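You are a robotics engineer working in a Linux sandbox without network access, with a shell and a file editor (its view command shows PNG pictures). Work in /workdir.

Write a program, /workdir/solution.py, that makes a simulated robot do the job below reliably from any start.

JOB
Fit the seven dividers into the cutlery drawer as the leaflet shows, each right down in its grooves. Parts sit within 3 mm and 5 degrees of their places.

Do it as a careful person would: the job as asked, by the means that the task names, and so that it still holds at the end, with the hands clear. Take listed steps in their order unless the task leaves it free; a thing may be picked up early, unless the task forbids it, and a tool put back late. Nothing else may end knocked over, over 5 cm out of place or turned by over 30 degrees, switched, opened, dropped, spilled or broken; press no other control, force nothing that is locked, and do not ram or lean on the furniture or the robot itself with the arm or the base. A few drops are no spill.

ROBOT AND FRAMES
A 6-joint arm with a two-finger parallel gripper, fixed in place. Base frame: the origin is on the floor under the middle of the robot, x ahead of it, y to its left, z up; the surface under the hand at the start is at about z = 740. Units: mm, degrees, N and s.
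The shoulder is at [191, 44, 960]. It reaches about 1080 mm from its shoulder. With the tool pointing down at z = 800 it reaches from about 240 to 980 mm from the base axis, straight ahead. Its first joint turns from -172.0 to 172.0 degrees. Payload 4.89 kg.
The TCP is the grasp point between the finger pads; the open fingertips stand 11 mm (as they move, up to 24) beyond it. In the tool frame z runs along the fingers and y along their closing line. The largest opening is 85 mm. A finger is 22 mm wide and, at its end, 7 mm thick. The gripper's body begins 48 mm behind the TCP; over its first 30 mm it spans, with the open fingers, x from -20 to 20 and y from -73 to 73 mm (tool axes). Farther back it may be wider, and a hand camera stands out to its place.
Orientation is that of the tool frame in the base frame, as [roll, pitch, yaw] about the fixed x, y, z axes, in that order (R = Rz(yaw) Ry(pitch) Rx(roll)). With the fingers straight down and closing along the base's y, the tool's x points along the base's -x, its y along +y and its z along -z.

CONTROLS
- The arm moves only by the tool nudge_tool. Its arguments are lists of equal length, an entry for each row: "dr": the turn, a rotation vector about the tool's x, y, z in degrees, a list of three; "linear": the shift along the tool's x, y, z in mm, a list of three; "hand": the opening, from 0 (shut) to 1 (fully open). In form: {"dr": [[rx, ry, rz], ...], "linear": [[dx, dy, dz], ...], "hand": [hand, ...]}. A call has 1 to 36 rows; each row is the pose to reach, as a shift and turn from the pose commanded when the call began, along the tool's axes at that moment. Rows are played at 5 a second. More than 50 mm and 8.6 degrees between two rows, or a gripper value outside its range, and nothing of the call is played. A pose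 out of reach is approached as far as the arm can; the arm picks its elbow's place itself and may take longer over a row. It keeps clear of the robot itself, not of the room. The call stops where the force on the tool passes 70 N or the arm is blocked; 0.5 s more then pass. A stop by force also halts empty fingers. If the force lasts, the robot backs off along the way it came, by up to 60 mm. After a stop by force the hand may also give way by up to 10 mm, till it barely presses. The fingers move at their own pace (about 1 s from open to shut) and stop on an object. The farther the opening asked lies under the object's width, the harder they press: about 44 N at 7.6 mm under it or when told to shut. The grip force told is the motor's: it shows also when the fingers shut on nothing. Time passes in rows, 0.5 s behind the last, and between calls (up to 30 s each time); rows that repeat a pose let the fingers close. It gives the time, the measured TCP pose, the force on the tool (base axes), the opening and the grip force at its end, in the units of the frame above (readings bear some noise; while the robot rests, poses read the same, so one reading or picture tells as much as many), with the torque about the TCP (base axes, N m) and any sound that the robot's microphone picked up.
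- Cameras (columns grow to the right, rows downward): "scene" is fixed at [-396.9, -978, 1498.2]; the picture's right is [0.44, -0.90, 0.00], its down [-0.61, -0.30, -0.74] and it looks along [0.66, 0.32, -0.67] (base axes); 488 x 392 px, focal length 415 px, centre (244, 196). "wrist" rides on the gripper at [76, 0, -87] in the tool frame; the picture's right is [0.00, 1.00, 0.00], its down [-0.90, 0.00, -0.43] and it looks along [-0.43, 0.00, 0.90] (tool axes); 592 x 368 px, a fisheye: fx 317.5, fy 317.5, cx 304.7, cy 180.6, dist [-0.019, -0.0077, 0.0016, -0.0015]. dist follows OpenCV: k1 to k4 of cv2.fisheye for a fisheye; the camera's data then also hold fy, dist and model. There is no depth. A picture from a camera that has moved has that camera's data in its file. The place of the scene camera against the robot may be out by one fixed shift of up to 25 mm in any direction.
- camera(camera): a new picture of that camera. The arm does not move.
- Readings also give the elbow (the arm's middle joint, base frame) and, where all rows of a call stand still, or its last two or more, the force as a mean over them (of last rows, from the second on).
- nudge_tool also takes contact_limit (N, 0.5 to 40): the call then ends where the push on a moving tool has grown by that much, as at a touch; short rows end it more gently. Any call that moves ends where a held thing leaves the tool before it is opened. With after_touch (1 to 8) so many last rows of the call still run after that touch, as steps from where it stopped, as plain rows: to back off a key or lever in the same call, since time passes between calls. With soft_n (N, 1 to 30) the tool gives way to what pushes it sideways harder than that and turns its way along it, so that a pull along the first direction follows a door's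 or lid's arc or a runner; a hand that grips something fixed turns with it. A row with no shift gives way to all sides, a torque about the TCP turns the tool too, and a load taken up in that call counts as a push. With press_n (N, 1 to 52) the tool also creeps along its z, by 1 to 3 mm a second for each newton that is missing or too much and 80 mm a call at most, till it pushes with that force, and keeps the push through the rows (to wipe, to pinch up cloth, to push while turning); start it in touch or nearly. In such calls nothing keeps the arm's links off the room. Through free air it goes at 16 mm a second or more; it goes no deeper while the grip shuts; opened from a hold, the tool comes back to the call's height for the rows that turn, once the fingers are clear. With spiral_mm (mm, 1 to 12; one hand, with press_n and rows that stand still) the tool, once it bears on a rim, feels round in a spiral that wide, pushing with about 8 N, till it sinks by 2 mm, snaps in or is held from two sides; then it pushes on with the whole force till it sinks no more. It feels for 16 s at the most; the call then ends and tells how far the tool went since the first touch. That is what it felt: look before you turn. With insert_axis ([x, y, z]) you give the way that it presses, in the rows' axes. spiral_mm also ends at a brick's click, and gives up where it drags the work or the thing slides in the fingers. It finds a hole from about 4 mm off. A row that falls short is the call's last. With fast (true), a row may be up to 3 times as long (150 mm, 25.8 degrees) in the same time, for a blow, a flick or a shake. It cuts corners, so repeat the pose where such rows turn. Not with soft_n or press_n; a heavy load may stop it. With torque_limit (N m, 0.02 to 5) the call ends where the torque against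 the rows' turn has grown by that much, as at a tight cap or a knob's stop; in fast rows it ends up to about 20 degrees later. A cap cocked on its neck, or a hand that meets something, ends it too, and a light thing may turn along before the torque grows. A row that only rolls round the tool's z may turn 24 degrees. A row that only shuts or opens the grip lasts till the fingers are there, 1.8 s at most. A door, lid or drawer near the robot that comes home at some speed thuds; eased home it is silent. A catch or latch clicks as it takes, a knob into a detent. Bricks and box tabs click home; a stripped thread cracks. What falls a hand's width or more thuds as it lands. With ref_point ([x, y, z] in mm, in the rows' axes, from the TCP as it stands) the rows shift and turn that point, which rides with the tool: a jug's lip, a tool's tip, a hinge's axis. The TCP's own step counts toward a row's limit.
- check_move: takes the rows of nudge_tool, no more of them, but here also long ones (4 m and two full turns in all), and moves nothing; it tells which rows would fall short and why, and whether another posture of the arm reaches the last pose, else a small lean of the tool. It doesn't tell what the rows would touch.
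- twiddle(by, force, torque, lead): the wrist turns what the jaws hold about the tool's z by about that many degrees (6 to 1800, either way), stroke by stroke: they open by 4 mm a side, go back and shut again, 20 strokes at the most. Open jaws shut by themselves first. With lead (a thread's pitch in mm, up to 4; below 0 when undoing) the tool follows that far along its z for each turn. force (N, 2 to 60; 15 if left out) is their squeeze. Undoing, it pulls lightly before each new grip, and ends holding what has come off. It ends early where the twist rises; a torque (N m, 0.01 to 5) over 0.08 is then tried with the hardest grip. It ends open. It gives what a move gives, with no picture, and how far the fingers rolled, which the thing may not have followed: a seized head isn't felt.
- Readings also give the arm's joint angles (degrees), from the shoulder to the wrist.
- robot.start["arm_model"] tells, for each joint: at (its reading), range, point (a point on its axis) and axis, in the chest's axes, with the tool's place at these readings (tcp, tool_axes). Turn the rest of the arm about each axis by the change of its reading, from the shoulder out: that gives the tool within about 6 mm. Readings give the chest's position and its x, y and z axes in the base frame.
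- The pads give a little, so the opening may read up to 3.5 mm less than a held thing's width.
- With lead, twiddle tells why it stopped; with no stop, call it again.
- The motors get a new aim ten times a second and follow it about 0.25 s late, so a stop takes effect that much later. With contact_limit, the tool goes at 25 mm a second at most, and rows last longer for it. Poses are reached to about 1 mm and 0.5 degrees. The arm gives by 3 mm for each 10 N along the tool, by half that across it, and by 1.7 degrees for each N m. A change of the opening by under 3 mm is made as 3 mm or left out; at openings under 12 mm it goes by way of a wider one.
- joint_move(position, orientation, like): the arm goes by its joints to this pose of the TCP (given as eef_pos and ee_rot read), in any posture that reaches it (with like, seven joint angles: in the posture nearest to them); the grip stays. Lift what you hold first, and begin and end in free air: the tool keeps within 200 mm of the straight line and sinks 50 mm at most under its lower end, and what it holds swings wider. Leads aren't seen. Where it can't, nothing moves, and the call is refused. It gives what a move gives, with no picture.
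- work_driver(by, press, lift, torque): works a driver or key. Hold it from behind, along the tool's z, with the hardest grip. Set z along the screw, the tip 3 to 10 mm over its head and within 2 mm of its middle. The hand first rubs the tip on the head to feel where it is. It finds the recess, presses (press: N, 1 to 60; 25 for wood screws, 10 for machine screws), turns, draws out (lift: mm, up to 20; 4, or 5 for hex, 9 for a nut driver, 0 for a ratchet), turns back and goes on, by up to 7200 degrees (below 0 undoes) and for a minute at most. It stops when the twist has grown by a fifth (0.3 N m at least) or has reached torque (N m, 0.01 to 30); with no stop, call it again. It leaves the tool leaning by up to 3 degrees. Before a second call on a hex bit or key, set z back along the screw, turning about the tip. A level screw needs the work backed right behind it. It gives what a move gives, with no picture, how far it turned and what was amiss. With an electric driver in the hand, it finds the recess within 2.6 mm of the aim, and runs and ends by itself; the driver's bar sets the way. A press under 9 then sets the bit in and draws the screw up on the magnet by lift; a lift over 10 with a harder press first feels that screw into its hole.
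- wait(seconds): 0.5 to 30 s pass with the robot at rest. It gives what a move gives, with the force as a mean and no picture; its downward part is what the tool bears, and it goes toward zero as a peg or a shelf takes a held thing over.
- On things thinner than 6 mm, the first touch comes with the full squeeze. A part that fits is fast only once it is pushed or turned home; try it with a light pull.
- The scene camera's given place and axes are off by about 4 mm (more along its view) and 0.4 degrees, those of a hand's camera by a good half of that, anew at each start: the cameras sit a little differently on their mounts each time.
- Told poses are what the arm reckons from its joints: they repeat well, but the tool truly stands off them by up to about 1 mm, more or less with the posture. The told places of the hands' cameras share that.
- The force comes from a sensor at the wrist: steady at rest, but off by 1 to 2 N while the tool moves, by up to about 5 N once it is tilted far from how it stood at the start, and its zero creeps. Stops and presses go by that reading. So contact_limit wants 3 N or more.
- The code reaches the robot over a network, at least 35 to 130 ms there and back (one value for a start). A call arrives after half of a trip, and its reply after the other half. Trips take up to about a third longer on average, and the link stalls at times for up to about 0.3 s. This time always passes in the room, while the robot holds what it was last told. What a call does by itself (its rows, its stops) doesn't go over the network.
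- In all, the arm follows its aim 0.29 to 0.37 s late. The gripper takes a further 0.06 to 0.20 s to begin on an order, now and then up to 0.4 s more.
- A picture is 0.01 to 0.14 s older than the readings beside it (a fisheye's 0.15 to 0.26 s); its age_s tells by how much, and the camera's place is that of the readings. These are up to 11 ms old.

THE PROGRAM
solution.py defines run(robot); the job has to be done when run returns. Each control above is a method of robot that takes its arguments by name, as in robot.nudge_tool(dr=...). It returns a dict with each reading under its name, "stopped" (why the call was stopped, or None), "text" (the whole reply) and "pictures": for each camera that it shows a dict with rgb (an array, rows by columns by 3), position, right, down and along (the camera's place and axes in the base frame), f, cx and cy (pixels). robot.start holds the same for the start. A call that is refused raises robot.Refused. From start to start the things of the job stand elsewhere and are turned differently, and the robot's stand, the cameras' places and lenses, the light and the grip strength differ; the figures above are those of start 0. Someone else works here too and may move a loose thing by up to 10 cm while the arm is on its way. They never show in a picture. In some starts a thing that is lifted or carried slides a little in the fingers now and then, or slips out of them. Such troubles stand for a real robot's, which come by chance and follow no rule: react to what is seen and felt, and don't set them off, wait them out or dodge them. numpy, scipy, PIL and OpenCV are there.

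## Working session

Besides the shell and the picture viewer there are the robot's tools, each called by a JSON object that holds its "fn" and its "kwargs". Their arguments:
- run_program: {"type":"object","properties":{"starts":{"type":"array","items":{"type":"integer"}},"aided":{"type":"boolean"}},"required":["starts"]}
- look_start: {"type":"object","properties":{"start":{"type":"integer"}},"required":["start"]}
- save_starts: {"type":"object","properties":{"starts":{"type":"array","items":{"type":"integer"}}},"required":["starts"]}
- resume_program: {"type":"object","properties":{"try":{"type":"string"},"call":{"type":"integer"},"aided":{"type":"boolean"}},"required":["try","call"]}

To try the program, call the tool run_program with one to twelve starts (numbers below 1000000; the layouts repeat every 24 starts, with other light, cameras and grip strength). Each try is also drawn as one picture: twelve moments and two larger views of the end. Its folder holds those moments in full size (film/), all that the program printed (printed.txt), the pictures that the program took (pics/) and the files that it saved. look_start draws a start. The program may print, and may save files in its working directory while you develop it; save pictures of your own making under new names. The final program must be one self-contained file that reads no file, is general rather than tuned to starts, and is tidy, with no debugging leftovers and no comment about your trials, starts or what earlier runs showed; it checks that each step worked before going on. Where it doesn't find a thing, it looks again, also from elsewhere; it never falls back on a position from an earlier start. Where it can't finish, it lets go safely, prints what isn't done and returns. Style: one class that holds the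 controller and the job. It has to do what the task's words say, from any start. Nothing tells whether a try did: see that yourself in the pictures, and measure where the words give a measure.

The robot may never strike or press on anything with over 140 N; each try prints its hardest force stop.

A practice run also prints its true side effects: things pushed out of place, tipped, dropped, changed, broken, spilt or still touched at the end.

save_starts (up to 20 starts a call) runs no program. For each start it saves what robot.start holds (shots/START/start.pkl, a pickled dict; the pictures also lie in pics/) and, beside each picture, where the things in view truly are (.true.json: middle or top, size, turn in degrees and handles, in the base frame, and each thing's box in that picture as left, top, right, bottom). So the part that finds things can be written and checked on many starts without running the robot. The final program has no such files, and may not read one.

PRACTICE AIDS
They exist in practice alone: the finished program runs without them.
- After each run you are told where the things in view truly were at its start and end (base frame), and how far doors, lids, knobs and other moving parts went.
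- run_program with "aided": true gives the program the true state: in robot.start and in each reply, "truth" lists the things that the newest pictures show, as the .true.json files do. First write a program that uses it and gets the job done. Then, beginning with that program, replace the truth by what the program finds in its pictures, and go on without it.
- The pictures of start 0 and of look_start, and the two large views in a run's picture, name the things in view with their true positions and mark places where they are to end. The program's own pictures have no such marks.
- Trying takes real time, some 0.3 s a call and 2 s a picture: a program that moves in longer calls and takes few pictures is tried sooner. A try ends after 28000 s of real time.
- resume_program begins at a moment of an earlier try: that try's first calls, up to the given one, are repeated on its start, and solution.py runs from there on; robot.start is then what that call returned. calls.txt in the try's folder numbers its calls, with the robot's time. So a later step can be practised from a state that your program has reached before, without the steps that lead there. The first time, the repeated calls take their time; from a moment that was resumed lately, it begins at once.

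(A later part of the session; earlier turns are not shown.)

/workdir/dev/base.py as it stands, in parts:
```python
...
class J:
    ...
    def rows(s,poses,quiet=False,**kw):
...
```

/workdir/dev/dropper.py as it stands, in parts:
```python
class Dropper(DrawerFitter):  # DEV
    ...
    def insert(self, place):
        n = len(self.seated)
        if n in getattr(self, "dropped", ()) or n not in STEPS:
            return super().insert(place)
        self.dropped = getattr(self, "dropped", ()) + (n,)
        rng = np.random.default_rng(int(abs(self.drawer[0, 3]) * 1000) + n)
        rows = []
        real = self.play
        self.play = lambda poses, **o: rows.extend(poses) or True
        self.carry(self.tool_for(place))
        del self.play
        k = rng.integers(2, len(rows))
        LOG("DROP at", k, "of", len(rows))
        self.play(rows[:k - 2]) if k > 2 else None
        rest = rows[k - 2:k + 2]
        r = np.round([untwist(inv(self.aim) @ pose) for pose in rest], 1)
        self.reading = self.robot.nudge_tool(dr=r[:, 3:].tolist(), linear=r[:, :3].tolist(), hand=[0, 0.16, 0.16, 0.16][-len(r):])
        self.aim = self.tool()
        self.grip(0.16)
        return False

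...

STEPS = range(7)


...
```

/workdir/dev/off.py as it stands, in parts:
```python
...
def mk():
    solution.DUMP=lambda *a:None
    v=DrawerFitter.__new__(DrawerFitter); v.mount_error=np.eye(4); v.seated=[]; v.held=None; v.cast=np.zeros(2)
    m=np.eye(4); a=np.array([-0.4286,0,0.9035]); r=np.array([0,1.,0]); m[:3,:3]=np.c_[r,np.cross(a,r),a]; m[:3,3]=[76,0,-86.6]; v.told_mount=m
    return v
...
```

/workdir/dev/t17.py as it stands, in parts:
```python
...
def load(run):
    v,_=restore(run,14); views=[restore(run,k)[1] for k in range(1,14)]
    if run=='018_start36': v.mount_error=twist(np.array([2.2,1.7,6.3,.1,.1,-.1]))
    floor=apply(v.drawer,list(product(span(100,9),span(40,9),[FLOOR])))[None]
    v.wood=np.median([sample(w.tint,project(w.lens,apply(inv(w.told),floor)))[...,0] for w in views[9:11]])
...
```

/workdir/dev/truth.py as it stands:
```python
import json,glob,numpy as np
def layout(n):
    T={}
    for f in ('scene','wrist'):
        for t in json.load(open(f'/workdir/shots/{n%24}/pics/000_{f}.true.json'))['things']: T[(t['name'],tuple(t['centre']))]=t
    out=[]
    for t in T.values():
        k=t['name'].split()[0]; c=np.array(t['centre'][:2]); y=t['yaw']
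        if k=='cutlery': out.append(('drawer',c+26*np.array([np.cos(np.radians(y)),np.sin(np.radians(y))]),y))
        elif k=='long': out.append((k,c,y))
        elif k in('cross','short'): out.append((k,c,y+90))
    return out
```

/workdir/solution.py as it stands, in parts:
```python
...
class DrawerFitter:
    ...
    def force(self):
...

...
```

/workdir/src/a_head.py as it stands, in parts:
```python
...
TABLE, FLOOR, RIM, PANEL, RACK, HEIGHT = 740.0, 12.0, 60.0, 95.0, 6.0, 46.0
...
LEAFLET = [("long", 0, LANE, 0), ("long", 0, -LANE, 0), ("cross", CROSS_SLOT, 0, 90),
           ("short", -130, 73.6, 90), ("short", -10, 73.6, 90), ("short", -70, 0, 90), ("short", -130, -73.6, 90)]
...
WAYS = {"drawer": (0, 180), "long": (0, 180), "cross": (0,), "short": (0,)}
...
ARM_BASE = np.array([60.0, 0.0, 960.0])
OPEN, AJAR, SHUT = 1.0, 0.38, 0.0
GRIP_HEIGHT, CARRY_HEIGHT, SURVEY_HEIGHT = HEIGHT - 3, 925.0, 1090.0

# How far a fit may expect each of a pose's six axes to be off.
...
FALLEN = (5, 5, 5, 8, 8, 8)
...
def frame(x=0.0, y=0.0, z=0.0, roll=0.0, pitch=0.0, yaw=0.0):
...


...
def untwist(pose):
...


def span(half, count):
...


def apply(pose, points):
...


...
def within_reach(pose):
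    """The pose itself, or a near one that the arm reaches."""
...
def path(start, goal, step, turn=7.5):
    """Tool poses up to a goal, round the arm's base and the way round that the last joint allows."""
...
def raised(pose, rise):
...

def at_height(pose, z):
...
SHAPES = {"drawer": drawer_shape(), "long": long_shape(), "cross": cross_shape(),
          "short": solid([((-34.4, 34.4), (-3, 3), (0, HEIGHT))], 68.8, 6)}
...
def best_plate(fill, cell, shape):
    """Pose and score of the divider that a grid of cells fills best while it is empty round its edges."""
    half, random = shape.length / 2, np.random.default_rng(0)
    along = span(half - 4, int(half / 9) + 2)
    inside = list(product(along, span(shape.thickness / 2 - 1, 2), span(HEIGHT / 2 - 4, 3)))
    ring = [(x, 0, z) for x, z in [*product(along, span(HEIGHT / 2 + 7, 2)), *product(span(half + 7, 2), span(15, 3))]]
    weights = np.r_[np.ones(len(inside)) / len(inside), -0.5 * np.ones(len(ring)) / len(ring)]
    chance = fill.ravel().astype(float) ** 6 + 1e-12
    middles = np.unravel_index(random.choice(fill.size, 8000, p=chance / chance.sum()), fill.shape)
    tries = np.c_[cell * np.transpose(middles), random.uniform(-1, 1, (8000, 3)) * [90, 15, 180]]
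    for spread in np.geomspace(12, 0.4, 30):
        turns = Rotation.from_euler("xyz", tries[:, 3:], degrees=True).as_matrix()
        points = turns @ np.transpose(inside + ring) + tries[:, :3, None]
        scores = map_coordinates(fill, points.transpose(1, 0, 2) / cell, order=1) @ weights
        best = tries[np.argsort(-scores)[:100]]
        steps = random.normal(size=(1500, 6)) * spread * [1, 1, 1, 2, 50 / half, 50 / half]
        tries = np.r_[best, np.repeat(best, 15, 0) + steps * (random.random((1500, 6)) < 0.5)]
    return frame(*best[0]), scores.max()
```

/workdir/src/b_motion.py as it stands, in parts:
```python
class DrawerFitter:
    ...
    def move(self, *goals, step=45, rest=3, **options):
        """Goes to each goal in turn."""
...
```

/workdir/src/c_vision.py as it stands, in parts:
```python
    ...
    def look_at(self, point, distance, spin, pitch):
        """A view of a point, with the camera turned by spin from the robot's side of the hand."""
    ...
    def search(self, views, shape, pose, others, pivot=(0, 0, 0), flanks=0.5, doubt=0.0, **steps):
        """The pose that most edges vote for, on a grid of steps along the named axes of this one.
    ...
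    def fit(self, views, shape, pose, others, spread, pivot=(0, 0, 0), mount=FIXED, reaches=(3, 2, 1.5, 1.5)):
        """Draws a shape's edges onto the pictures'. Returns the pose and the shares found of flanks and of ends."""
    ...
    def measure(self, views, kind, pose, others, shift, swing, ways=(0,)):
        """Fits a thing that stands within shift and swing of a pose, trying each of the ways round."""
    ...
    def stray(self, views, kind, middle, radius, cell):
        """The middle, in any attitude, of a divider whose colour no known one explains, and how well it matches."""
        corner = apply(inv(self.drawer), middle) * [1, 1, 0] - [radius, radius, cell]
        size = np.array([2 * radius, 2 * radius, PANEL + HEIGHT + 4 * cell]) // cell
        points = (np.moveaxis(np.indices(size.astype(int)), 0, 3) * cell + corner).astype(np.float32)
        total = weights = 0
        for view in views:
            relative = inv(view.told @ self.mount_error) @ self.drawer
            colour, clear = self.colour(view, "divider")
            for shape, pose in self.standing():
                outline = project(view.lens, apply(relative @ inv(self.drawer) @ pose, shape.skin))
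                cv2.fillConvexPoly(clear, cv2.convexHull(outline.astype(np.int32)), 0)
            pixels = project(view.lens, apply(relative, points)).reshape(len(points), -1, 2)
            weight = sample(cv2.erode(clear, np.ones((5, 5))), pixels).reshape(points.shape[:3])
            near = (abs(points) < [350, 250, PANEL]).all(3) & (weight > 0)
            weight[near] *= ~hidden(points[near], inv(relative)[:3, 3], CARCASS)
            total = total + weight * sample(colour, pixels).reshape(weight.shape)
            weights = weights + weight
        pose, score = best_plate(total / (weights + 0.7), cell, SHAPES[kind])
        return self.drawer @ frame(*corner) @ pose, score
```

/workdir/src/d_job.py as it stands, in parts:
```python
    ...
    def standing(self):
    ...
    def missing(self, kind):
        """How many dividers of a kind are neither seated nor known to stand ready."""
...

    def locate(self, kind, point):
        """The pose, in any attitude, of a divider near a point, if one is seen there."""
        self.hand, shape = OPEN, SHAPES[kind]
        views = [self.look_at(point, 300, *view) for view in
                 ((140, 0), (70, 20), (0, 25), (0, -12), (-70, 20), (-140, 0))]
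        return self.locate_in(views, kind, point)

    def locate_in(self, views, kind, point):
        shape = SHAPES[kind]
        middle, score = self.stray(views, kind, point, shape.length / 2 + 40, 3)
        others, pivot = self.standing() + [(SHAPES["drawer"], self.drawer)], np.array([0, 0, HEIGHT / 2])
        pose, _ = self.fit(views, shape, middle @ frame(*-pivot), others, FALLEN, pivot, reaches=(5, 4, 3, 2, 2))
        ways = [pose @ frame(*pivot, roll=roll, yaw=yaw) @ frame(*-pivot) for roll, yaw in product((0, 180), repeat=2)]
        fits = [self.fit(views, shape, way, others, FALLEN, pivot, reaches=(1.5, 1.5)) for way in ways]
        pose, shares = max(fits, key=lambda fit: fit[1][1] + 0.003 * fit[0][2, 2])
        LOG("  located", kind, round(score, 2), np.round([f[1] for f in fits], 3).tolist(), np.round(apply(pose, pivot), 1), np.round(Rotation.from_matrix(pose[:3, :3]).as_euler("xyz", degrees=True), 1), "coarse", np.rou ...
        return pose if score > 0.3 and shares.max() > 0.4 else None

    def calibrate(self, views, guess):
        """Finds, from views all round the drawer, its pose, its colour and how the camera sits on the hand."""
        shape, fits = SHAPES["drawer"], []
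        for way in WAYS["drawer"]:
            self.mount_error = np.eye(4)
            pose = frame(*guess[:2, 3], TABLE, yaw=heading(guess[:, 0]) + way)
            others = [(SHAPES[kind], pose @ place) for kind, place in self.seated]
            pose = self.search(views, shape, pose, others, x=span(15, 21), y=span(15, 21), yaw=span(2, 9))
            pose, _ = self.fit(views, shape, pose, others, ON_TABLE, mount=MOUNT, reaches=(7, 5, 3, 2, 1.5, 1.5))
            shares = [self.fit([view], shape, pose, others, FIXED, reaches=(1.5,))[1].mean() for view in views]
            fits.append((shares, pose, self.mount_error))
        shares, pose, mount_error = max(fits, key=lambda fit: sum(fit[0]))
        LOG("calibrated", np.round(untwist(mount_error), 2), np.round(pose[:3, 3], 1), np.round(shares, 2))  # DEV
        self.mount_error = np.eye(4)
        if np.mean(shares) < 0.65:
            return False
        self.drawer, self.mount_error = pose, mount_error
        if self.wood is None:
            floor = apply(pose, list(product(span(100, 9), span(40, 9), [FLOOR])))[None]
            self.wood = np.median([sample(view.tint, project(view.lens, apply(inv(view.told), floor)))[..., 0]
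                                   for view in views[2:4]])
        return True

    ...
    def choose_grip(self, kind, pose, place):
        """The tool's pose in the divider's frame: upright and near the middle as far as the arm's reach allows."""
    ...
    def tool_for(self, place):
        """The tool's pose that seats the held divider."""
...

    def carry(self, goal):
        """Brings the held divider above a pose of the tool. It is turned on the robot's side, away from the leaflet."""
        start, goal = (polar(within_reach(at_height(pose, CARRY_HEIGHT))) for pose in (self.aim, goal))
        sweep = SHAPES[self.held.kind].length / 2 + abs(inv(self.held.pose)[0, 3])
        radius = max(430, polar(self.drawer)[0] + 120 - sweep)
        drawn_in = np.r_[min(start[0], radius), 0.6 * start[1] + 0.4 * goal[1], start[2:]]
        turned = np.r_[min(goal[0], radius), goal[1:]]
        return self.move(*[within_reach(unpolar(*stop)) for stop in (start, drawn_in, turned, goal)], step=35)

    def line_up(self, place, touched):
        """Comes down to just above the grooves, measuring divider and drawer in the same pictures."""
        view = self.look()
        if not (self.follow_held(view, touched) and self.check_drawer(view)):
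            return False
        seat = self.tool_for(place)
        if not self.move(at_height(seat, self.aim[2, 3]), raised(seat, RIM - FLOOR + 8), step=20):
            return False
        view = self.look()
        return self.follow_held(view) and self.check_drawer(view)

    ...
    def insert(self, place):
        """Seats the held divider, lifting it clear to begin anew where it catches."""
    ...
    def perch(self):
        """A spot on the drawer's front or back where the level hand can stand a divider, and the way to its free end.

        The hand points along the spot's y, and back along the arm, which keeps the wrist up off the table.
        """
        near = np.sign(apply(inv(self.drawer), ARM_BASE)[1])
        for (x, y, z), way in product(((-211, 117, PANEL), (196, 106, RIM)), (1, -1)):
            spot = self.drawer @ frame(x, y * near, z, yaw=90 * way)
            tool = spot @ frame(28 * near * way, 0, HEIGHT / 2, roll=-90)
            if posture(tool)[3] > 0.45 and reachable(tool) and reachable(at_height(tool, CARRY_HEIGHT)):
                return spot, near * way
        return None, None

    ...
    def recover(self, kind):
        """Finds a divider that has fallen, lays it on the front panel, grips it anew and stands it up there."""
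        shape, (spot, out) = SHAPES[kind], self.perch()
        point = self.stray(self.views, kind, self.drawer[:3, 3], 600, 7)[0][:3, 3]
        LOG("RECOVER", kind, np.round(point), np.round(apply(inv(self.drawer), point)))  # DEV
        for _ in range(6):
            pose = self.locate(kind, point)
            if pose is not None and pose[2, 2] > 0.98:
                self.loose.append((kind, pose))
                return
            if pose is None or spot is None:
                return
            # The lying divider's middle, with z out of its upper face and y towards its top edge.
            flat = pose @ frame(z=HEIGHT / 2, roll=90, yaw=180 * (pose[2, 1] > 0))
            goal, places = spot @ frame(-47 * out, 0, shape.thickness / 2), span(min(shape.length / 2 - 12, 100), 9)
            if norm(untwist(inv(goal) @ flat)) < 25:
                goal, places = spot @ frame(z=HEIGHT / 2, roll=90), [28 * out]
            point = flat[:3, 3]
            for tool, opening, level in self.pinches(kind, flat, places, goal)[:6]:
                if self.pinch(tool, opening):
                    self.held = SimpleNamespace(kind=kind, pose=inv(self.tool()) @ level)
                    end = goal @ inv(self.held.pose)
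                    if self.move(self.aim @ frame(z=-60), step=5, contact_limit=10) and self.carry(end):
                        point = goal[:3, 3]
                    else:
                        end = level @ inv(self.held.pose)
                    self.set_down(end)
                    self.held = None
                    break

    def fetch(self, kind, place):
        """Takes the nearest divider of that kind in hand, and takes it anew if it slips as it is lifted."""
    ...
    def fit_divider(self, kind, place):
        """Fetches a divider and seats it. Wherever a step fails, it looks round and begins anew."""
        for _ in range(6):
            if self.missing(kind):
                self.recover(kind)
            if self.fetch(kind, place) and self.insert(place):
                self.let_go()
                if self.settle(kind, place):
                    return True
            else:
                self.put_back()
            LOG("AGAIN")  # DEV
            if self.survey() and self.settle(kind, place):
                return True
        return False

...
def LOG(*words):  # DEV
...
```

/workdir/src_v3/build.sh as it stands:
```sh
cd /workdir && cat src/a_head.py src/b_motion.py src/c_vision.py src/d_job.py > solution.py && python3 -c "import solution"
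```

View /tmp/a.png

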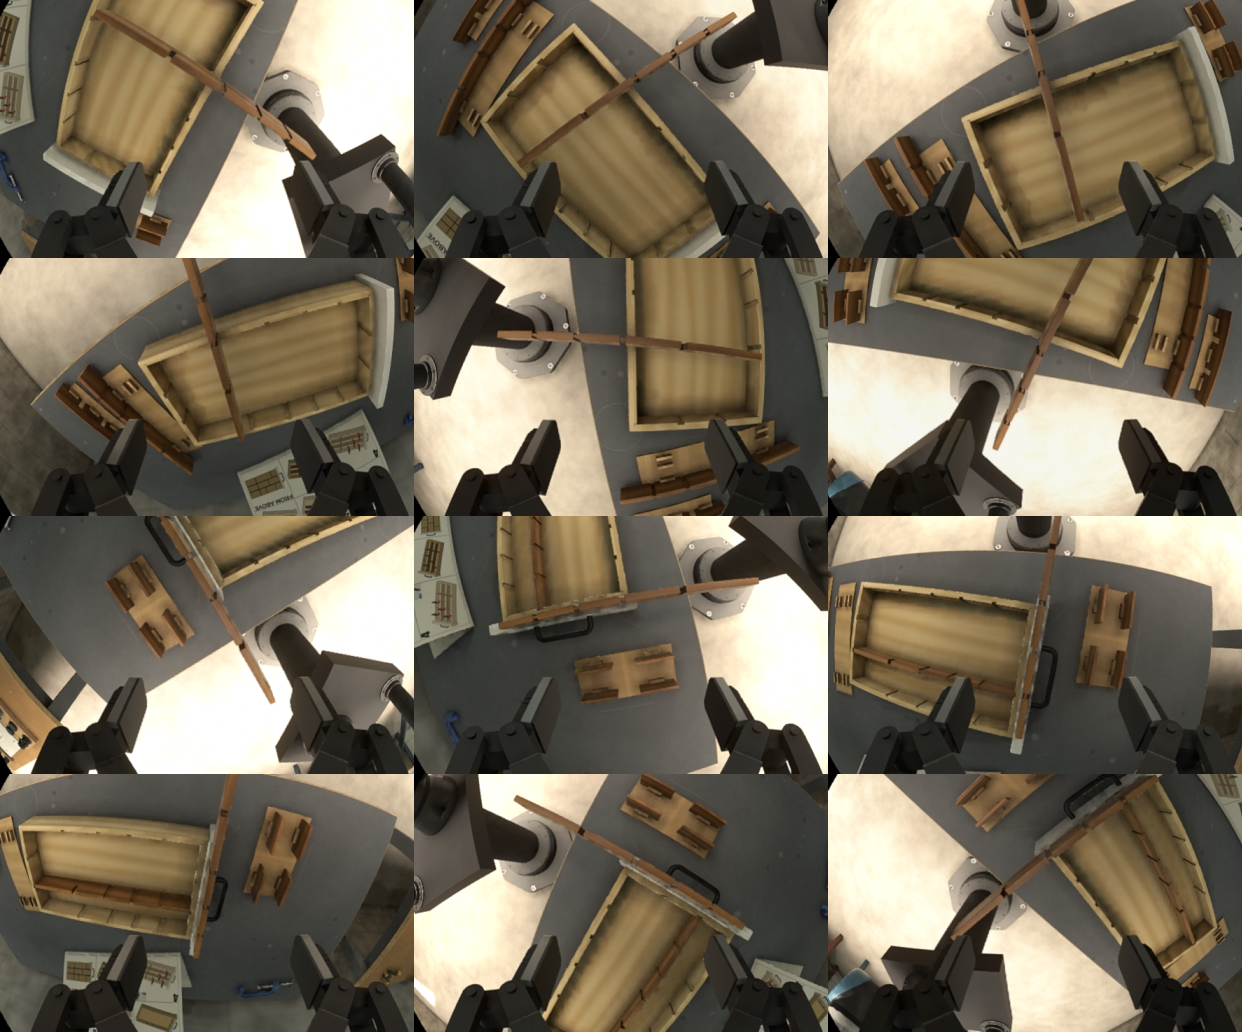

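```bash
cd /workdir && python3 - <<'E'
d=open('src/d_job.py').read()
old=d[d.index('    def locate(self, kind, point):'):d.index('    def calibrate')]
new='''    def locate(self, kind, point):
        """The pose, in any attitude, of a divider near a point, if one is seen there."""
        self.hand = OPEN
        views = [self.look_at(point, 300, *view) for view in
                 ((150, 0), (90, -20), (35, -15), (0, 15), (-35, -15), (-90, -20))]
        return self.locate_in(views, kind, point)

    def locate_in(self, views, kind, point):
        drawer, share = self.measure(views, "drawer", self.drawer, self.others(), 15, 3)
        if share > 0.6:
            self.drawer = drawer
        shape, pivot, fits = SHAPES[kind], np.array([0, 0, HEIGHT / 2]), []
        others = self.standing() + [(SHAPES["drawer"], self.drawer)]
        middle, score = self.stray(views, kind, point, shape.length / 2 + 40, 3)
        pose = self.search(views, shape, middle @ frame(*-pivot), others, pivot, flanks=1,
                           y=span(6, 9), z=span(6, 9), roll=span(16, 9), pitch=span(0.5, 3), yaw=span(0.5, 3))
        pose, _ = self.fit(views, shape, pose, others, FALLEN, pivot)
        for roll, yaw in product((0, 180), repeat=2):
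            way = pose @ frame(*pivot, roll=roll, yaw=yaw) @ frame(*-pivot)
            way = self.search(views, shape, way, others, flanks=0, x=span(15, 41))
            fits.append(self.fit(views, shape, way, others, FALLEN, pivot, reaches=(2, 1.5, 1.5)))
        pose, shares = max(fits, key=lambda fit: fit[1].sum() + 0.02 * fit[0][2, 2])
        LOG("  located", kind, round(score, 2), np.round([f[1] for f in fits], 2).tolist(), np.round(apply(pose, pivot), 1), np.round(Rotation.from_matrix(pose[:3, :3]).as_euler("xyz", degrees=True), 1), "coarse", np.round(middle[:3, 3]), np.round(Rotation.from_matrix(middle[:3, :3]).as_euler("xyz", degrees=True)))  # DEV
        return pose if score > 0.2 and shares[0] > 0.5 else None

'''
d=d.replace(old,new)
old=d[d.index('    def carry(self, goal):'):d.index('    def line_up')]
new='''    def near_side(self):
        """The sign of the drawer's y on the robot's side of it."""
        return np.sign(apply(inv(self.drawer), ARM_BASE)[1])

    def carry(self, goal):
        """Brings the held divider above a pose of the tool, keeping over the table and short of the leaflet."""
        start, goal = (within_reach(at_height(pose, CARRY_HEIGHT)) for pose in (self.aim, goal))
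        away = -self.near_side() * self.drawer[:3, 1]
        ends = apply(self.held.pose, np.outer(span(SHAPES[self.held.kind].length / 2, 2), [1, 0, 0]))
        stops = []
        for pose in [start] + path(start, goal, 30, 6.5):
            too_far = max(0, ((apply(pose, ends) - self.drawer[:3, 3]) @ away).max() - 175)
            stops.append(within_reach(frame(*-too_far * away) @ pose))
        return self.move(start, *stops, goal, step=40)

'''
d=d.replace(old,new)
d=d.replace("        near = np.sign(apply(inv(self.drawer), ARM_BASE)[1])\n","        near = self.near_side()\n")
d=d.replace('''        shape, (spot, out) = SHAPES[kind], self.perch()
        point =''','''        shape = SHAPES[kind]
        point =''')
d=d.replace('''            if pose is None or spot is None:
                return
''','''            spot, out = self.perch()
            if pose is None or spot is None:
                return
''')
d=d.replace('''                    if self.move(self.aim @ frame(z=-60), step=5, contact_limit=10) and self.carry(end):''','''                    if self.move(raised(self.aim, 50), step=5, contact_limit=8) and self.carry(end):''')
d=d.replace('''            if self.fetch(kind, place) and self.insert(place):''','''            if not self.missing(kind) and self.fetch(kind, place) and self.insert(place):''')
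open('src/d_job.py','w').write(d)
c=open('src/c_vision.py').read()
c=c.replace("best_plate(total / (weights + 0.7), cell","best_plate((total / (weights + 0.4)) ** 2, cell")
open('src/c_vision.py','w').write(c)
a=open('src/a_head.py').read()
a=a.replace("astype(float) ** 6 +","astype(float) ** 3 +")
open('src/a_head.py','w').write(a)
E
sh src/build.sh; cd dev; python3 t28.py 022_start2:37,75,81,87,93,99,126,132,138
```

```text
022_start2  37 long  true [ 201. -501.  823.] yaw  -59 tilt   0 | score 0.30 [0.91 0.56 0.91 0.45] err [ 0.8 -0.6  0. ] rpy [ -0.2  -0.1 -59.3] coarse [-2.  5. 17.] [ 15.  -1. -59.]  9s tilt 0
022_start2  75 long  true [ 185. -516.  806.] yaw  -60 tilt  88 | score 0.80 [0.52 0.82 0.52 0.9 ] err [ 1.  -0.6  0. ] rpy [ 87.7  14.5 -60. ] coarse [-2.  5. -1.] [ 94. -11. 120.]  9s tilt 88
022_start2  81 long  true [ 186. -516.  806.] yaw  -60 tilt  89 | score 0.80 [0.81 0.5  0.9  0.51] err [ 0.5 -0.2 -0.2] rpy [ 87.6  12.6 -60.1] coarse [-1.  3. -2.] [-91.  11. -60.]  9s tilt 88
022_start2  87 long  true [ 262. -438.  811.] yaw  -34 tilt  94 | score 0.78 [0.34 0.58 0.41 0.56] err [ 0.5  0.4 -2.7] rpy [105.   12.5 -33.9] coarse [-1.  3. -2.] [-96. -10. 145.]  8s tilt 105
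022_start2  93 long  true [ 300. -518.  783.] yaw   29 tilt  89 | score 0.83 [0.85 0.48 0.75 0.47] err [ 0.5 -0.8 -0.4] rpy [89.1  7.7 29.2] coarse [-2. -3. -2.] [93.  6. 30.]  9s tilt 89
022_start2  99 long  true [ 442. -376.  805.] yaw  129 tilt  90 | score 0.54 [0.17 0.17 0.18 0.17] err [-12.7  18.1  19.1] rpy [-73.8  -8.1 -50.5] coarse [-15.  18.  17.] [127. -11. -51.] NONE 9s
022_start2 126 long  true [ 442. -376.  805.] yaw  129 tilt  90 | score 0.63 [0.42 0.85 0.42 0.74] err [1.4 0.2 0.8] rpy [ 88.3   0.5 129.6] coarse [-2.  4. -2.] [-85.  -2. -51.]  9s tilt 88
022_start2 132 long  true [ 469. -355.  840.] yaw  130 tilt  90 | score 0.75 [0.53 0.83 0.52 0.93] err [ 0.9  0.1 -0.2] rpy [ 89.6   0.3 129.7] coarse [ 3. -3.  0.] [ 71.  -0. -50.]  9s tilt 90
022_start2 138 long  true [ 434. -313.  858.] yaw  130 tilt   0 | score 0.28 [0.57 0.91 0.48 0.89] err [ 1.4  0.1 -0.3] rpy [ -0.2   0.3 130.3] coarse [10. -8.  5.] [  3.  -0. -51.]  8s tilt 0
```

```bash
cd /workdir/dev && cat > t29.py <<'E'
from off import *
# carry paths: least clearance of the held divider to the leaflet board, nearest approach of its middle to the robot's side
L=json.load(open('leaflets.json'))
for n in range(24):
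    T=layout(n); d=[t for t in T if t[0]=='drawer'][0]; v=mk(); v.drawer=frame(*d[1],TABLE,yaw=d[2]); o='%2d'%n
    for t in T:
        if t[0]=='drawer' or (t[0]=='short' and 's:' in o): continue
        step=[s for s in LEAFLET if s[0]==t[0]][0]; place=frame(step[1],step[2],FLOOR,yaw=step[3])
        for way in WAYS[t[0]]:
            pose=frame(*t[1],746,yaw=t[2]+way); g=v.choose_grip(t[0],pose,place)
            v.held=SimpleNamespace(kind=t[0],pose=inv(g)); v.aim=raised(pose@g,75); rows=[]
            v.play=lambda p,**k:rows.extend(p) or True
            v.carry(v.tool_for(place))
            P=[r@v.held.pose for r in rows]; near=v.near_side()
            cy=max(near*apply(inv(v.drawer),p[:3,3])[1] for p in P)
            cl=999
            if str(n) in L:
                l=L[str(n)]; F=frame(*l['centre'][:2],740,yaw=l['yaw'])
                if apply(inv(F),ARM_BASE)[1]>0: F=F@frame(yaw=180)
                for p in P:
                    q=apply(inv(F)@p,SHAPES[t[0]].points); dy=-96+0.506*q[:,2]-q[:,1]; dx=abs(q[:,0])-210
                    cl=min(cl,np.maximum(dy,dx).min())
            o+=' %s:%3d/%3d/%2d%s'%(t[0][0],cl,cy,len(rows),'' if all(map(reachable,rows)) else '!')
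    print(o)
E
python3 t29.py
```

```text
 0 l:109/ 16/21 l: 98/ 17/22 l:118/ 21/21 l: 98/ 21/22 c:166/  5/20 s:148/ 72/18
 1 l:999/ 17/21 l:999/ 17/22 l:999/ 17/21 l:999/ 17/22 c:999/ 28/18 s:999/-36/18
 2 l:198/ 17/24 l:186/ 14/21 l:205/ 17/24 l:187/ 14/21 c:282/ 24/21 s:216/159/21
 3 l:999/ 31/20 l:999/ 38/23 l:999/ 44/21 l:999/ 51/23 c:999/199/21 s:999/ 31/20
 4 l:128/ 36/24 l:128/ 36/23 l:177/ 36/25 l:177/ 36/25 c:181/  0/29 s:361/127/27
 5 l: 66/ 16/20 l: 66/ 17/22 l: 80/ 16/20 l: 80/ 17/22 c:170/ 26/20 s:180/-73/17
 6 l: 91/ 16/24 l: 61/ 17/25 l: 93/ 16/23 l: 62/ 17/25 c:100/  0/18 s:159/-20/17
 7 l:138/ 17/23 l:138/ 17/24 l:180/ 17/23 l:180/ 17/24 c:262/  0/21 s:198/-63/15
 8 l:150/ 17/22 l: 93/ 16/21 l:157/ 17/22 l: 92/ 16/21 c:130/  0/20 s:143/132/21
 9 l: 89/ 63/19 l: 62/ 63/24 l: 94/ 76/21 l: 67/ 81/24 c:144/176/20 s:191/-16/17
10 l: 61/ 36/22 l: 61/ 36/23 l:106/ 36/22 l:105/ 36/23 c:171/ 85/26 s:273/ 73/25
11 l:155/ 17/21 l:155/ 17/22 l:158/ 17/21 l:155/ 17/22 c:260/ 42/19 s:276/ 59/20
12 l:164/ 17/21 l:164/ 17/22 l:174/ 17/21 l:164/ 17/22 c:234/100/22 s:238/ 77/18
13 l:190/ 17/24 l:170/ 13/21 l:196/ 17/24 l:168/ 13/21 c:243/  0/21 s:192/226/22
14 l:153/ 17/25 l:135/ 17/24 l:158/ 17/25 l:136/ 17/24 c:178/  0/19 s:239/ 12/18
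15 l:148/ 17/22 l:135/ 17/23 l:156/ 17/22 l:135/ 17/23 c:165/  0/18 s:214/ 66/18
16 l: 46/ 17/24 l: 46/ 16/22 l: 94/ 17/24 l: 88/ 16/22 c:183/  0/20 s:209/ 83/20
17 l:999/ 17/22 l:999/ 17/22 l:999/ 17/22 l:999/ 17/22 c:999/  0/21 s:999/ 94/19
18 l:999/ 83/24 l:999/ 83/20 l:999/ 98/24 l:999/ 98/22 c:999/215/28 s:999/ 73/25
19 l:999/ 36/22 l:999/ 36/20 l:999/ 31/22 l:999/ 31/20 c:999/ 41/20 s:999/ 86/20
20 l:999/ 17/22 l:999/ 17/21 l:999/ 17/22 l:999/ 17/21 c:999/ 45/20 s:999/115/19
21 l:999/ 17/25 l:999/ 17/24 l:999/ 17/25 l:999/ 17/24 c:999/  0/23 s:999/ 94/19
22 l:999/ 17/21 l:999/ 17/22 l:999/ 17/21 l:999/ 17/22 c:999/ 73/20 s:999/ 85/20
23 l:999/ 13/21 l:999/ 17/24 l:999/ 13/21 l:999/ 17/24 c:999/ 74/23 s:999/-13/18
```

```bash
cd /workdir && python3 - <<'E'
d=open('src/d_job.py').read()
d=d.replace('''        if share > 0.6:
            self.drawer = drawer
        shape, pivot''','''        LOG("  drawer", round(share, 2), np.round(untwist(inv(self.drawer) @ drawer), 1))  # DEV
        if share < 0.55:
            return None
        self.drawer = drawer
        shape, pivot''')
d=d.replace("        for _ in range(6):\n            if self.missing(kind):","        for _ in range(ATTEMPTS):\n            if self.missing(kind):")
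open('src/d_job.py','w').write(d)
a=open('src/a_head.py').read()
a=a.replace("OPEN, AJAR, SHUT = 1.0, 0.38, 0.0\n","OPEN, AJAR, SHUT = 1.0, 0.38, 0.0\nATTEMPTS = 7\n")
open('src/a_head.py','w').write(a)
s=open('dev/dropper.py').read()
s=s.replace("STEPS = range(7)","STEPS = range(7)\nATTEMPTS = 3").replace("k = rng.integers(2, len(rows))","k = rng.integers(2, len(rows) - 2)")
open('dev/dropper.py','w').write(s)
E
cat > dev/rec.sh <<'E'
# digest of recoveries: sh dev/rec.sh RUNDIR
grep -v "^  off\|^    \|measure\|candidate\|^  held\|drawer moved\|^calibrated\|^  pick\|^  check\|seated\|^  pic [0-9]" /workdir/runs/$1/log.txt | sed -e 's/STOP stopped in row \([0-9]*\): the force.*//' -e 's/STOP stopped in row \([0-9]*\): \(.\{25\}\).*/STOP \1 \2/' -e 's/\[\[.*\]\] //' -e 's/coarse.*//' -e 's/  */ /g' | grep -v '^$' | cut -c1-130
E
sh src/build.sh; cat dev/dropper.py >> solution.py
```

```text
(no output)
```

{"fn": "run_program", "kwargs": {"starts": [0,1,2,4,6,18], "aided": true}}

```text
start 0: the program ran to its end; ended at 3838 s after 1576 calls; force stops 0; side effects: none; picture: runs/023_start0/film.png
truly, at the start (base frame, mm): cutlery drawer middle [372.0, -602.0, 787.0], turned -131.0 degrees; long divider middle [167.0, -813.0, 769.0], turned -46.0 degrees; long divider middle [132.0, -846.0, 769.0], turned -46.0 degrees; cross divider middle [57.0, -966.0, 769.0], turned -168.0 degrees; short divider middle [551.0, -285.0, 769.0], turned -115.0 degrees; short divider middle [650.0, -331.0, 769.0], turned -115.0 degrees; short divider middle [528.0, -333.0, 769.0], turned -115.0 degrees; short divider middle [627.0, -380.0, 769.0], turned -115.0 degrees; divider rack middle [589.0, -332.0, 749.0], turned -115.0 degrees
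truly, at the end (base frame, mm): cutlery drawer middle [372.0, -602.0, 787.0], turned -131.0 degrees; long divider middle [383.0, -645.0, 775.0], turned -131.0 degrees; long divider middle [327.0, -596.0, 775.0], turned -131.0 degrees; cross divider middle [309.0, -674.0, 775.0], turned -131.0 degrees; short divider middle [417.0, -662.0, 775.0], turned -131.0 degrees; short divider middle [401.0, -568.0, 775.0], turned -131.0 degrees; short divider middle [496.0, -572.0, 775.0], turned -132.0 degrees; short divider middle [566.0, -417.0, 743.0], turned 151.0 degrees; leaflet middle [567.0, -831.0, 873.0], turned -125.0 degrees; divider rack middle [149.0, -830.0, 749.0], turned -135.0 degrees
Not done: short

start 1: the program ran to its end; ended at 728 s after 328 calls; force stops 0; side effects: none; picture: runs/023_start1/film.png
truly, at the start (base frame, mm): cutlery drawer middle [254.0, -661.0, 787.0], turned -131.0 degrees; long divider middle [72.0, -890.0, 769.0], turned -45.0 degrees; long divider middle [38.0, -924.0, 769.0], turned -45.0 degrees; cross divider middle [-58.0, -984.0, 769.0], turned -167.0 degrees; short divider middle [542.0, -385.0, 769.0], turned -153.0 degrees; short divider middle [593.0, -483.0, 769.0], turned -153.0 degrees; short divider middle [494.0, -410.0, 769.0], turned -153.0 degrees; short divider middle [545.0, -508.0, 769.0], turned -153.0 degrees; divider rack middle [544.0, -447.0, 749.0], turned -153.0 degrees
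truly, at the end (base frame, mm): cutlery drawer middle [254.0, -661.0, 787.0], turned -131.0 degrees; long divider middle [242.0, -734.0, 801.0], turned -116.0 degrees; long divider middle [38.0, -924.0, 769.0], turned -45.0 degrees; cross divider middle [-58.0, -984.0, 769.0], turned -167.0 degrees; short divider middle [542.0, -385.0, 769.0], turned -153.0 degrees; short divider middle [593.0, -483.0, 769.0], turned -153.0 degrees; short divider middle [494.0, -410.0, 769.0], turned -153.0 degrees; short divider middle [545.0, -508.0, 769.0], turned -153.0 degrees; leaflet middle [470.0, -909.0, 873.0], turned -144.0 degrees; divider rack middle [55.0, -907.0, 749.0], turned -135.0 degrees
Not done: long

start 2: the program ran to its end; ended at 426 s after 194 calls; force stops 0; side effects: none; picture: runs/023_start2/film.png
truly, at the start (base frame, mm): cutlery drawer middle [344.0, -536.0, 787.0], turned -143.0 degrees; long divider middle [142.0, -743.0, 769.0], turned -43.0 degrees; long divider middle [109.0, -779.0, 769.0], turned -43.0 degrees; cross divider middle [-27.0, -785.0, 769.0], turned -130.0 degrees; short divider middle [537.0, -191.0, 769.0], turned -140.0 degrees; short divider middle [608.0, -275.0, 769.0], turned -140.0 degrees; short divider middle [496.0, -226.0, 769.0], turned -140.0 degrees; short divider middle [567.0, -310.0, 769.0], turned -140.0 degrees
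truly, at the end (base frame, mm): cutlery drawer middle [344.0, -536.0, 787.0], turned -143.0 degrees; long divider middle [324.0, -610.0, 801.0], turned -126.0 degrees; long divider middle [109.0, -778.0, 769.0], turned -43.0 degrees; cross divider middle [-27.0, -785.0, 769.0], turned -130.0 degrees; short divider middle [537.0, -191.0, 769.0], turned -140.0 degrees; short divider middle [608.0, -275.0, 769.0], turned -140.0 degrees; short divider middle [496.0, -226.0, 769.0], turned -140.0 degrees; short divider middle [567.0, -310.0, 769.0], turned -140.0 degrees; divider rack middle [125.0, -761.0, 749.0], turned -133.0 degrees; leaflet middle [600.0, -830.0, 873.0], turned -124.0 degrees
Not done: long

start 4: the program ran to its end; ended at 1669 s after 749 calls; force stops 1, the hardest at 70 N; side effects: none; picture: runs/023_start4/film.png
truly, at the start (base frame, mm): cutlery drawer middle [247.0, -558.0, 787.0], turned 43.0 degrees; long divider middle [74.0, -823.0, 769.0], turned -48.0 degrees; long divider middle [38.0, -855.0, 769.0], turned -48.0 degrees; cross divider middle [-62.0, -869.0, 769.0], turned -134.0 degrees; short divider middle [435.0, -209.0, 769.0], turned -154.0 degrees; short divider middle [483.0, -308.0, 769.0], turned -154.0 degrees; short divider middle [387.0, -233.0, 769.0], turned -154.0 degrees; short divider middle [434.0, -332.0, 769.0], turned -154.0 degrees; divider rack middle [435.0, -270.0, 749.0], turned -154.0 degrees
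truly, at the end (base frame, mm): cutlery drawer middle [247.0, -558.0, 787.0], turned 43.0 degrees; long divider middle [241.0, -513.0, 775.0], turned 43.0 degrees; long divider middle [291.0, -567.0, 775.0], turned 43.0 degrees; cross divider middle [316.0, -491.0, 775.0], turned -137.0 degrees; short divider middle [121.0, -576.0, 775.0], turned -137.0 degrees; short divider middle [482.0, -309.0, 769.0], turned -155.0 degrees; short divider middle [33.0, -600.0, 858.0], turned -137.0 degrees; short divider middle [331.0, -465.0, 779.0], turned 133.0 degrees; leaflet middle [532.0, -818.0, 873.0], turned -138.0 degrees; divider rack middle [56.0, -840.0, 749.0], turned -138.0 degrees; divider rack middle [434.0, -271.0, 749.0], turned -155.0 degrees
Not done: short

start 6: the program ran to its end; ended at 652 s after 285 calls; force stops 0; side effects: none; picture: runs/023_start6/film.png
truly, at the start (base frame, mm): cutlery drawer middle [245.0, -590.0, 787.0], turned -129.0 degrees; long divider middle [153.0, -889.0, 769.0], turned -44.0 degrees; long divider middle [120.0, -923.0, 769.0], turned -44.0 degrees; cross divider middle [12.0, -917.0, 769.0], turned -135.0 degrees; short divider middle [491.0, -318.0, 769.0], turned -123.0 degrees; short divider middle [583.0, -378.0, 769.0], turned -123.0 degrees; short divider middle [462.0, -363.0, 769.0], turned -123.0 degrees; short divider middle [554.0, -423.0, 769.0], turned -123.0 degrees; divider rack middle [12.0, -917.0, 749.0], turned -135.0 degrees; divider rack middle [136.0, -906.0, 749.0], turned -134.0 degrees
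truly, at the end (base frame, mm): cutlery drawer middle [245.0, -590.0, 787.0], turned -129.0 degrees; long divider middle [260.0, -630.0, 799.0], turned -130.0 degrees; long divider middle [120.0, -923.0, 769.0], turned -44.0 degrees; cross divider middle [12.0, -917.0, 769.0], turned -135.0 degrees; short divider middle [491.0, -318.0, 769.0], turned -123.0 degrees; short divider middle [583.0, -378.0, 769.0], turned -123.0 degrees; short divider middle [462.0, -363.0, 769.0], turned -123.0 degrees; short divider middle [554.0, -423.0, 769.0], turned -123.0 degrees; leaflet middle [507.0, -724.0, 873.0], turned -135.0 degrees; divider rack middle [136.0, -906.0, 749.0], turned -134.0 degrees; divider rack middle [12.0, -917.0, 749.0], turned -135.0 degrees
Not done: long

start 18: the program ran to its end; ended at 104 s after 60 calls; force stops 0; side effects: none; picture: runs/023_start18/film.png
truly, at the start (base frame, mm): cutlery drawer middle [327.0, -580.0, 787.0], turned 66.0 degrees; long divider middle [131.0, -814.0, 769.0], turned -42.0 degrees; long divider middle [99.0, -849.0, 769.0], turned -42.0 degrees; cross divider middle [-25.0, -842.0, 769.0], turned -129.0 degrees; short divider middle [537.0, -288.0, 769.0], turned -124.0 degrees; short divider middle [629.0, -349.0, 769.0], turned -124.0 degrees; short divider middle [507.0, -333.0, 769.0], turned -124.0 degrees; short divider middle [599.0, -394.0, 769.0], turned -124.0 degrees; divider rack middle [568.0, -341.0, 749.0], turned -124.0 degrees
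truly, at the end (base frame, mm): cutlery drawer middle [327.0, -580.0, 787.0], turned 66.0 degrees; long divider middle [131.0, -814.0, 769.0], turned -42.0 degrees; long divider middle [99.0, -849.0, 769.0], turned -42.0 degrees; cross divider middle [-25.0, -842.0, 769.0], turned -129.0 degrees; short divider middle [537.0, -288.0, 769.0], turned -124.0 degrees; short divider middle [629.0, -349.0, 769.0], turned -124.0 degrees; short divider middle [507.0, -333.0, 769.0], turned -124.0 degrees; short divider middle [599.0, -394.0, 769.0], turned -124.0 degrees; divider rack middle [568.0, -341.0, 749.0], turned -124.0 degrees
Not done: the drawer was not found.
```

```bash
cd /workdir; grep -v "^  off\|^  pic" runs/023_start18/log.txt; for s in 1 2 6; do echo "#### $s"; sh dev/rec.sh 023_start$s | head -48; done
```

```text
  measure drawer [0.44 0.43]
  candidate drawer 0.72 [ 339. -557.] 66
  measure drawer [0.5  0.39]
  candidate drawer 0.73 [ 339. -557.] 66
  measure drawer [0.55 0.45]
  candidate drawer 0.72 [ 340. -560.] 66
  measure drawer [0.51 0.4 ]
  candidate drawer 0.77 [ 340. -559.] 66
#### 1
===== long 0 36.67 51.7
DROP at 15 of 21
AGAIN
RECOVER long [ 240. -732. 799.] [38. 36. 59.]
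 drawer 0.92 [-0.1 -0.3 -0. 0. 0. -0.1]
 located long 0.53 [ 238.8 -731.6 801.1] [ -1.7 -7.9 -115.4] 
 truth [239.0, -733.0, 801.0] -116.0 8 [752.0, 851.0] in drawer frame [39. 37. 61.]
INSERT FAILED
INSERT FAILED
INSERT FAILED
PUT BACK
AGAIN
RECOVER long [ 241. -731. 800.] [36. 37. 61.]
 drawer 0.91 [-0.1 -0.1 -0.2 0. 0. -0. ]
 located long 0.53 [ 240.6 -731.6 800.7] [ -1.8 -7.8 -115.4] 
 truth [240.0, -733.0, 801.0] -115.0 8 [752.0, 850.0] in drawer frame [38. 37. 61.]
INSERT FAILED
INSERT FAILED
INSERT FAILED
PUT BACK
AGAIN
#### 2
===== long 0 36.67 52.1
DROP at 18 of 24
AGAIN
RECOVER long [ 326. -609. 799.] [33. 47. 59.]
 drawer 0.91 [ 0.1 0.2 -0.3 0. -0. -0. ]
 located long 0.38 [ 323.3 -609.5 800.5] [ -2.1 -8. -126.4] 
 truth [322.0, -609.0, 801.0] -126.0 8 [752.0, 850.0] in drawer frame [36. 45. 61.]
INSERT FAILED
INSERT FAILED
INSERT FAILED
PUT BACK
AGAIN
RECOVER long [ 328. -610. 797.] [32. 49. 57.]
 drawer 0.91 [-0. -0.2 -0.3 0. -0. -0.1]
 located long 0.37 [ 325.3 -610.3 800.7] [ -1.9 -7.9 -126.2] 
 truth [324.0, -610.0, 801.0] -126.0 8 [752.0, 850.0] in drawer frame [35. 47. 61.]
AGAIN
#### 6
===== long 0 36.67 58.9
DROP at 21 of 24
AGAIN
RECOVER long [ 259. -637. 789.] [ 1. 41. 49.]
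 drawer 0.89 [-0.2 0.1 -0.1 0. 0. 0. ]
 located long 0.51 [ 256.4 -632.5 798.1] [ 0.7 7. -129.4] 
 truth [257.0, -632.0, 798.0] -129.0 7 [752.0, 845.0] in drawer frame [-1. 37. 58.]
INSERT FAILED
INSERT FAILED
INSERT FAILED
PUT BACK
AGAIN
RECOVER long [ 258. -631. 799.] [-3. 37. 59.]
 drawer 0.88 [-0.2 -0.1 -0.2 0. 0. 0. ]
 located long 0.52 [ 258.2 -629.1 799.2] [ 0.5 7.1 -129.5] 
 truth [259.0, -629.0, 799.0] -130.0 7 [752.0, 846.0] in drawer frame [-5. 36. 59.]
AGAIN
```

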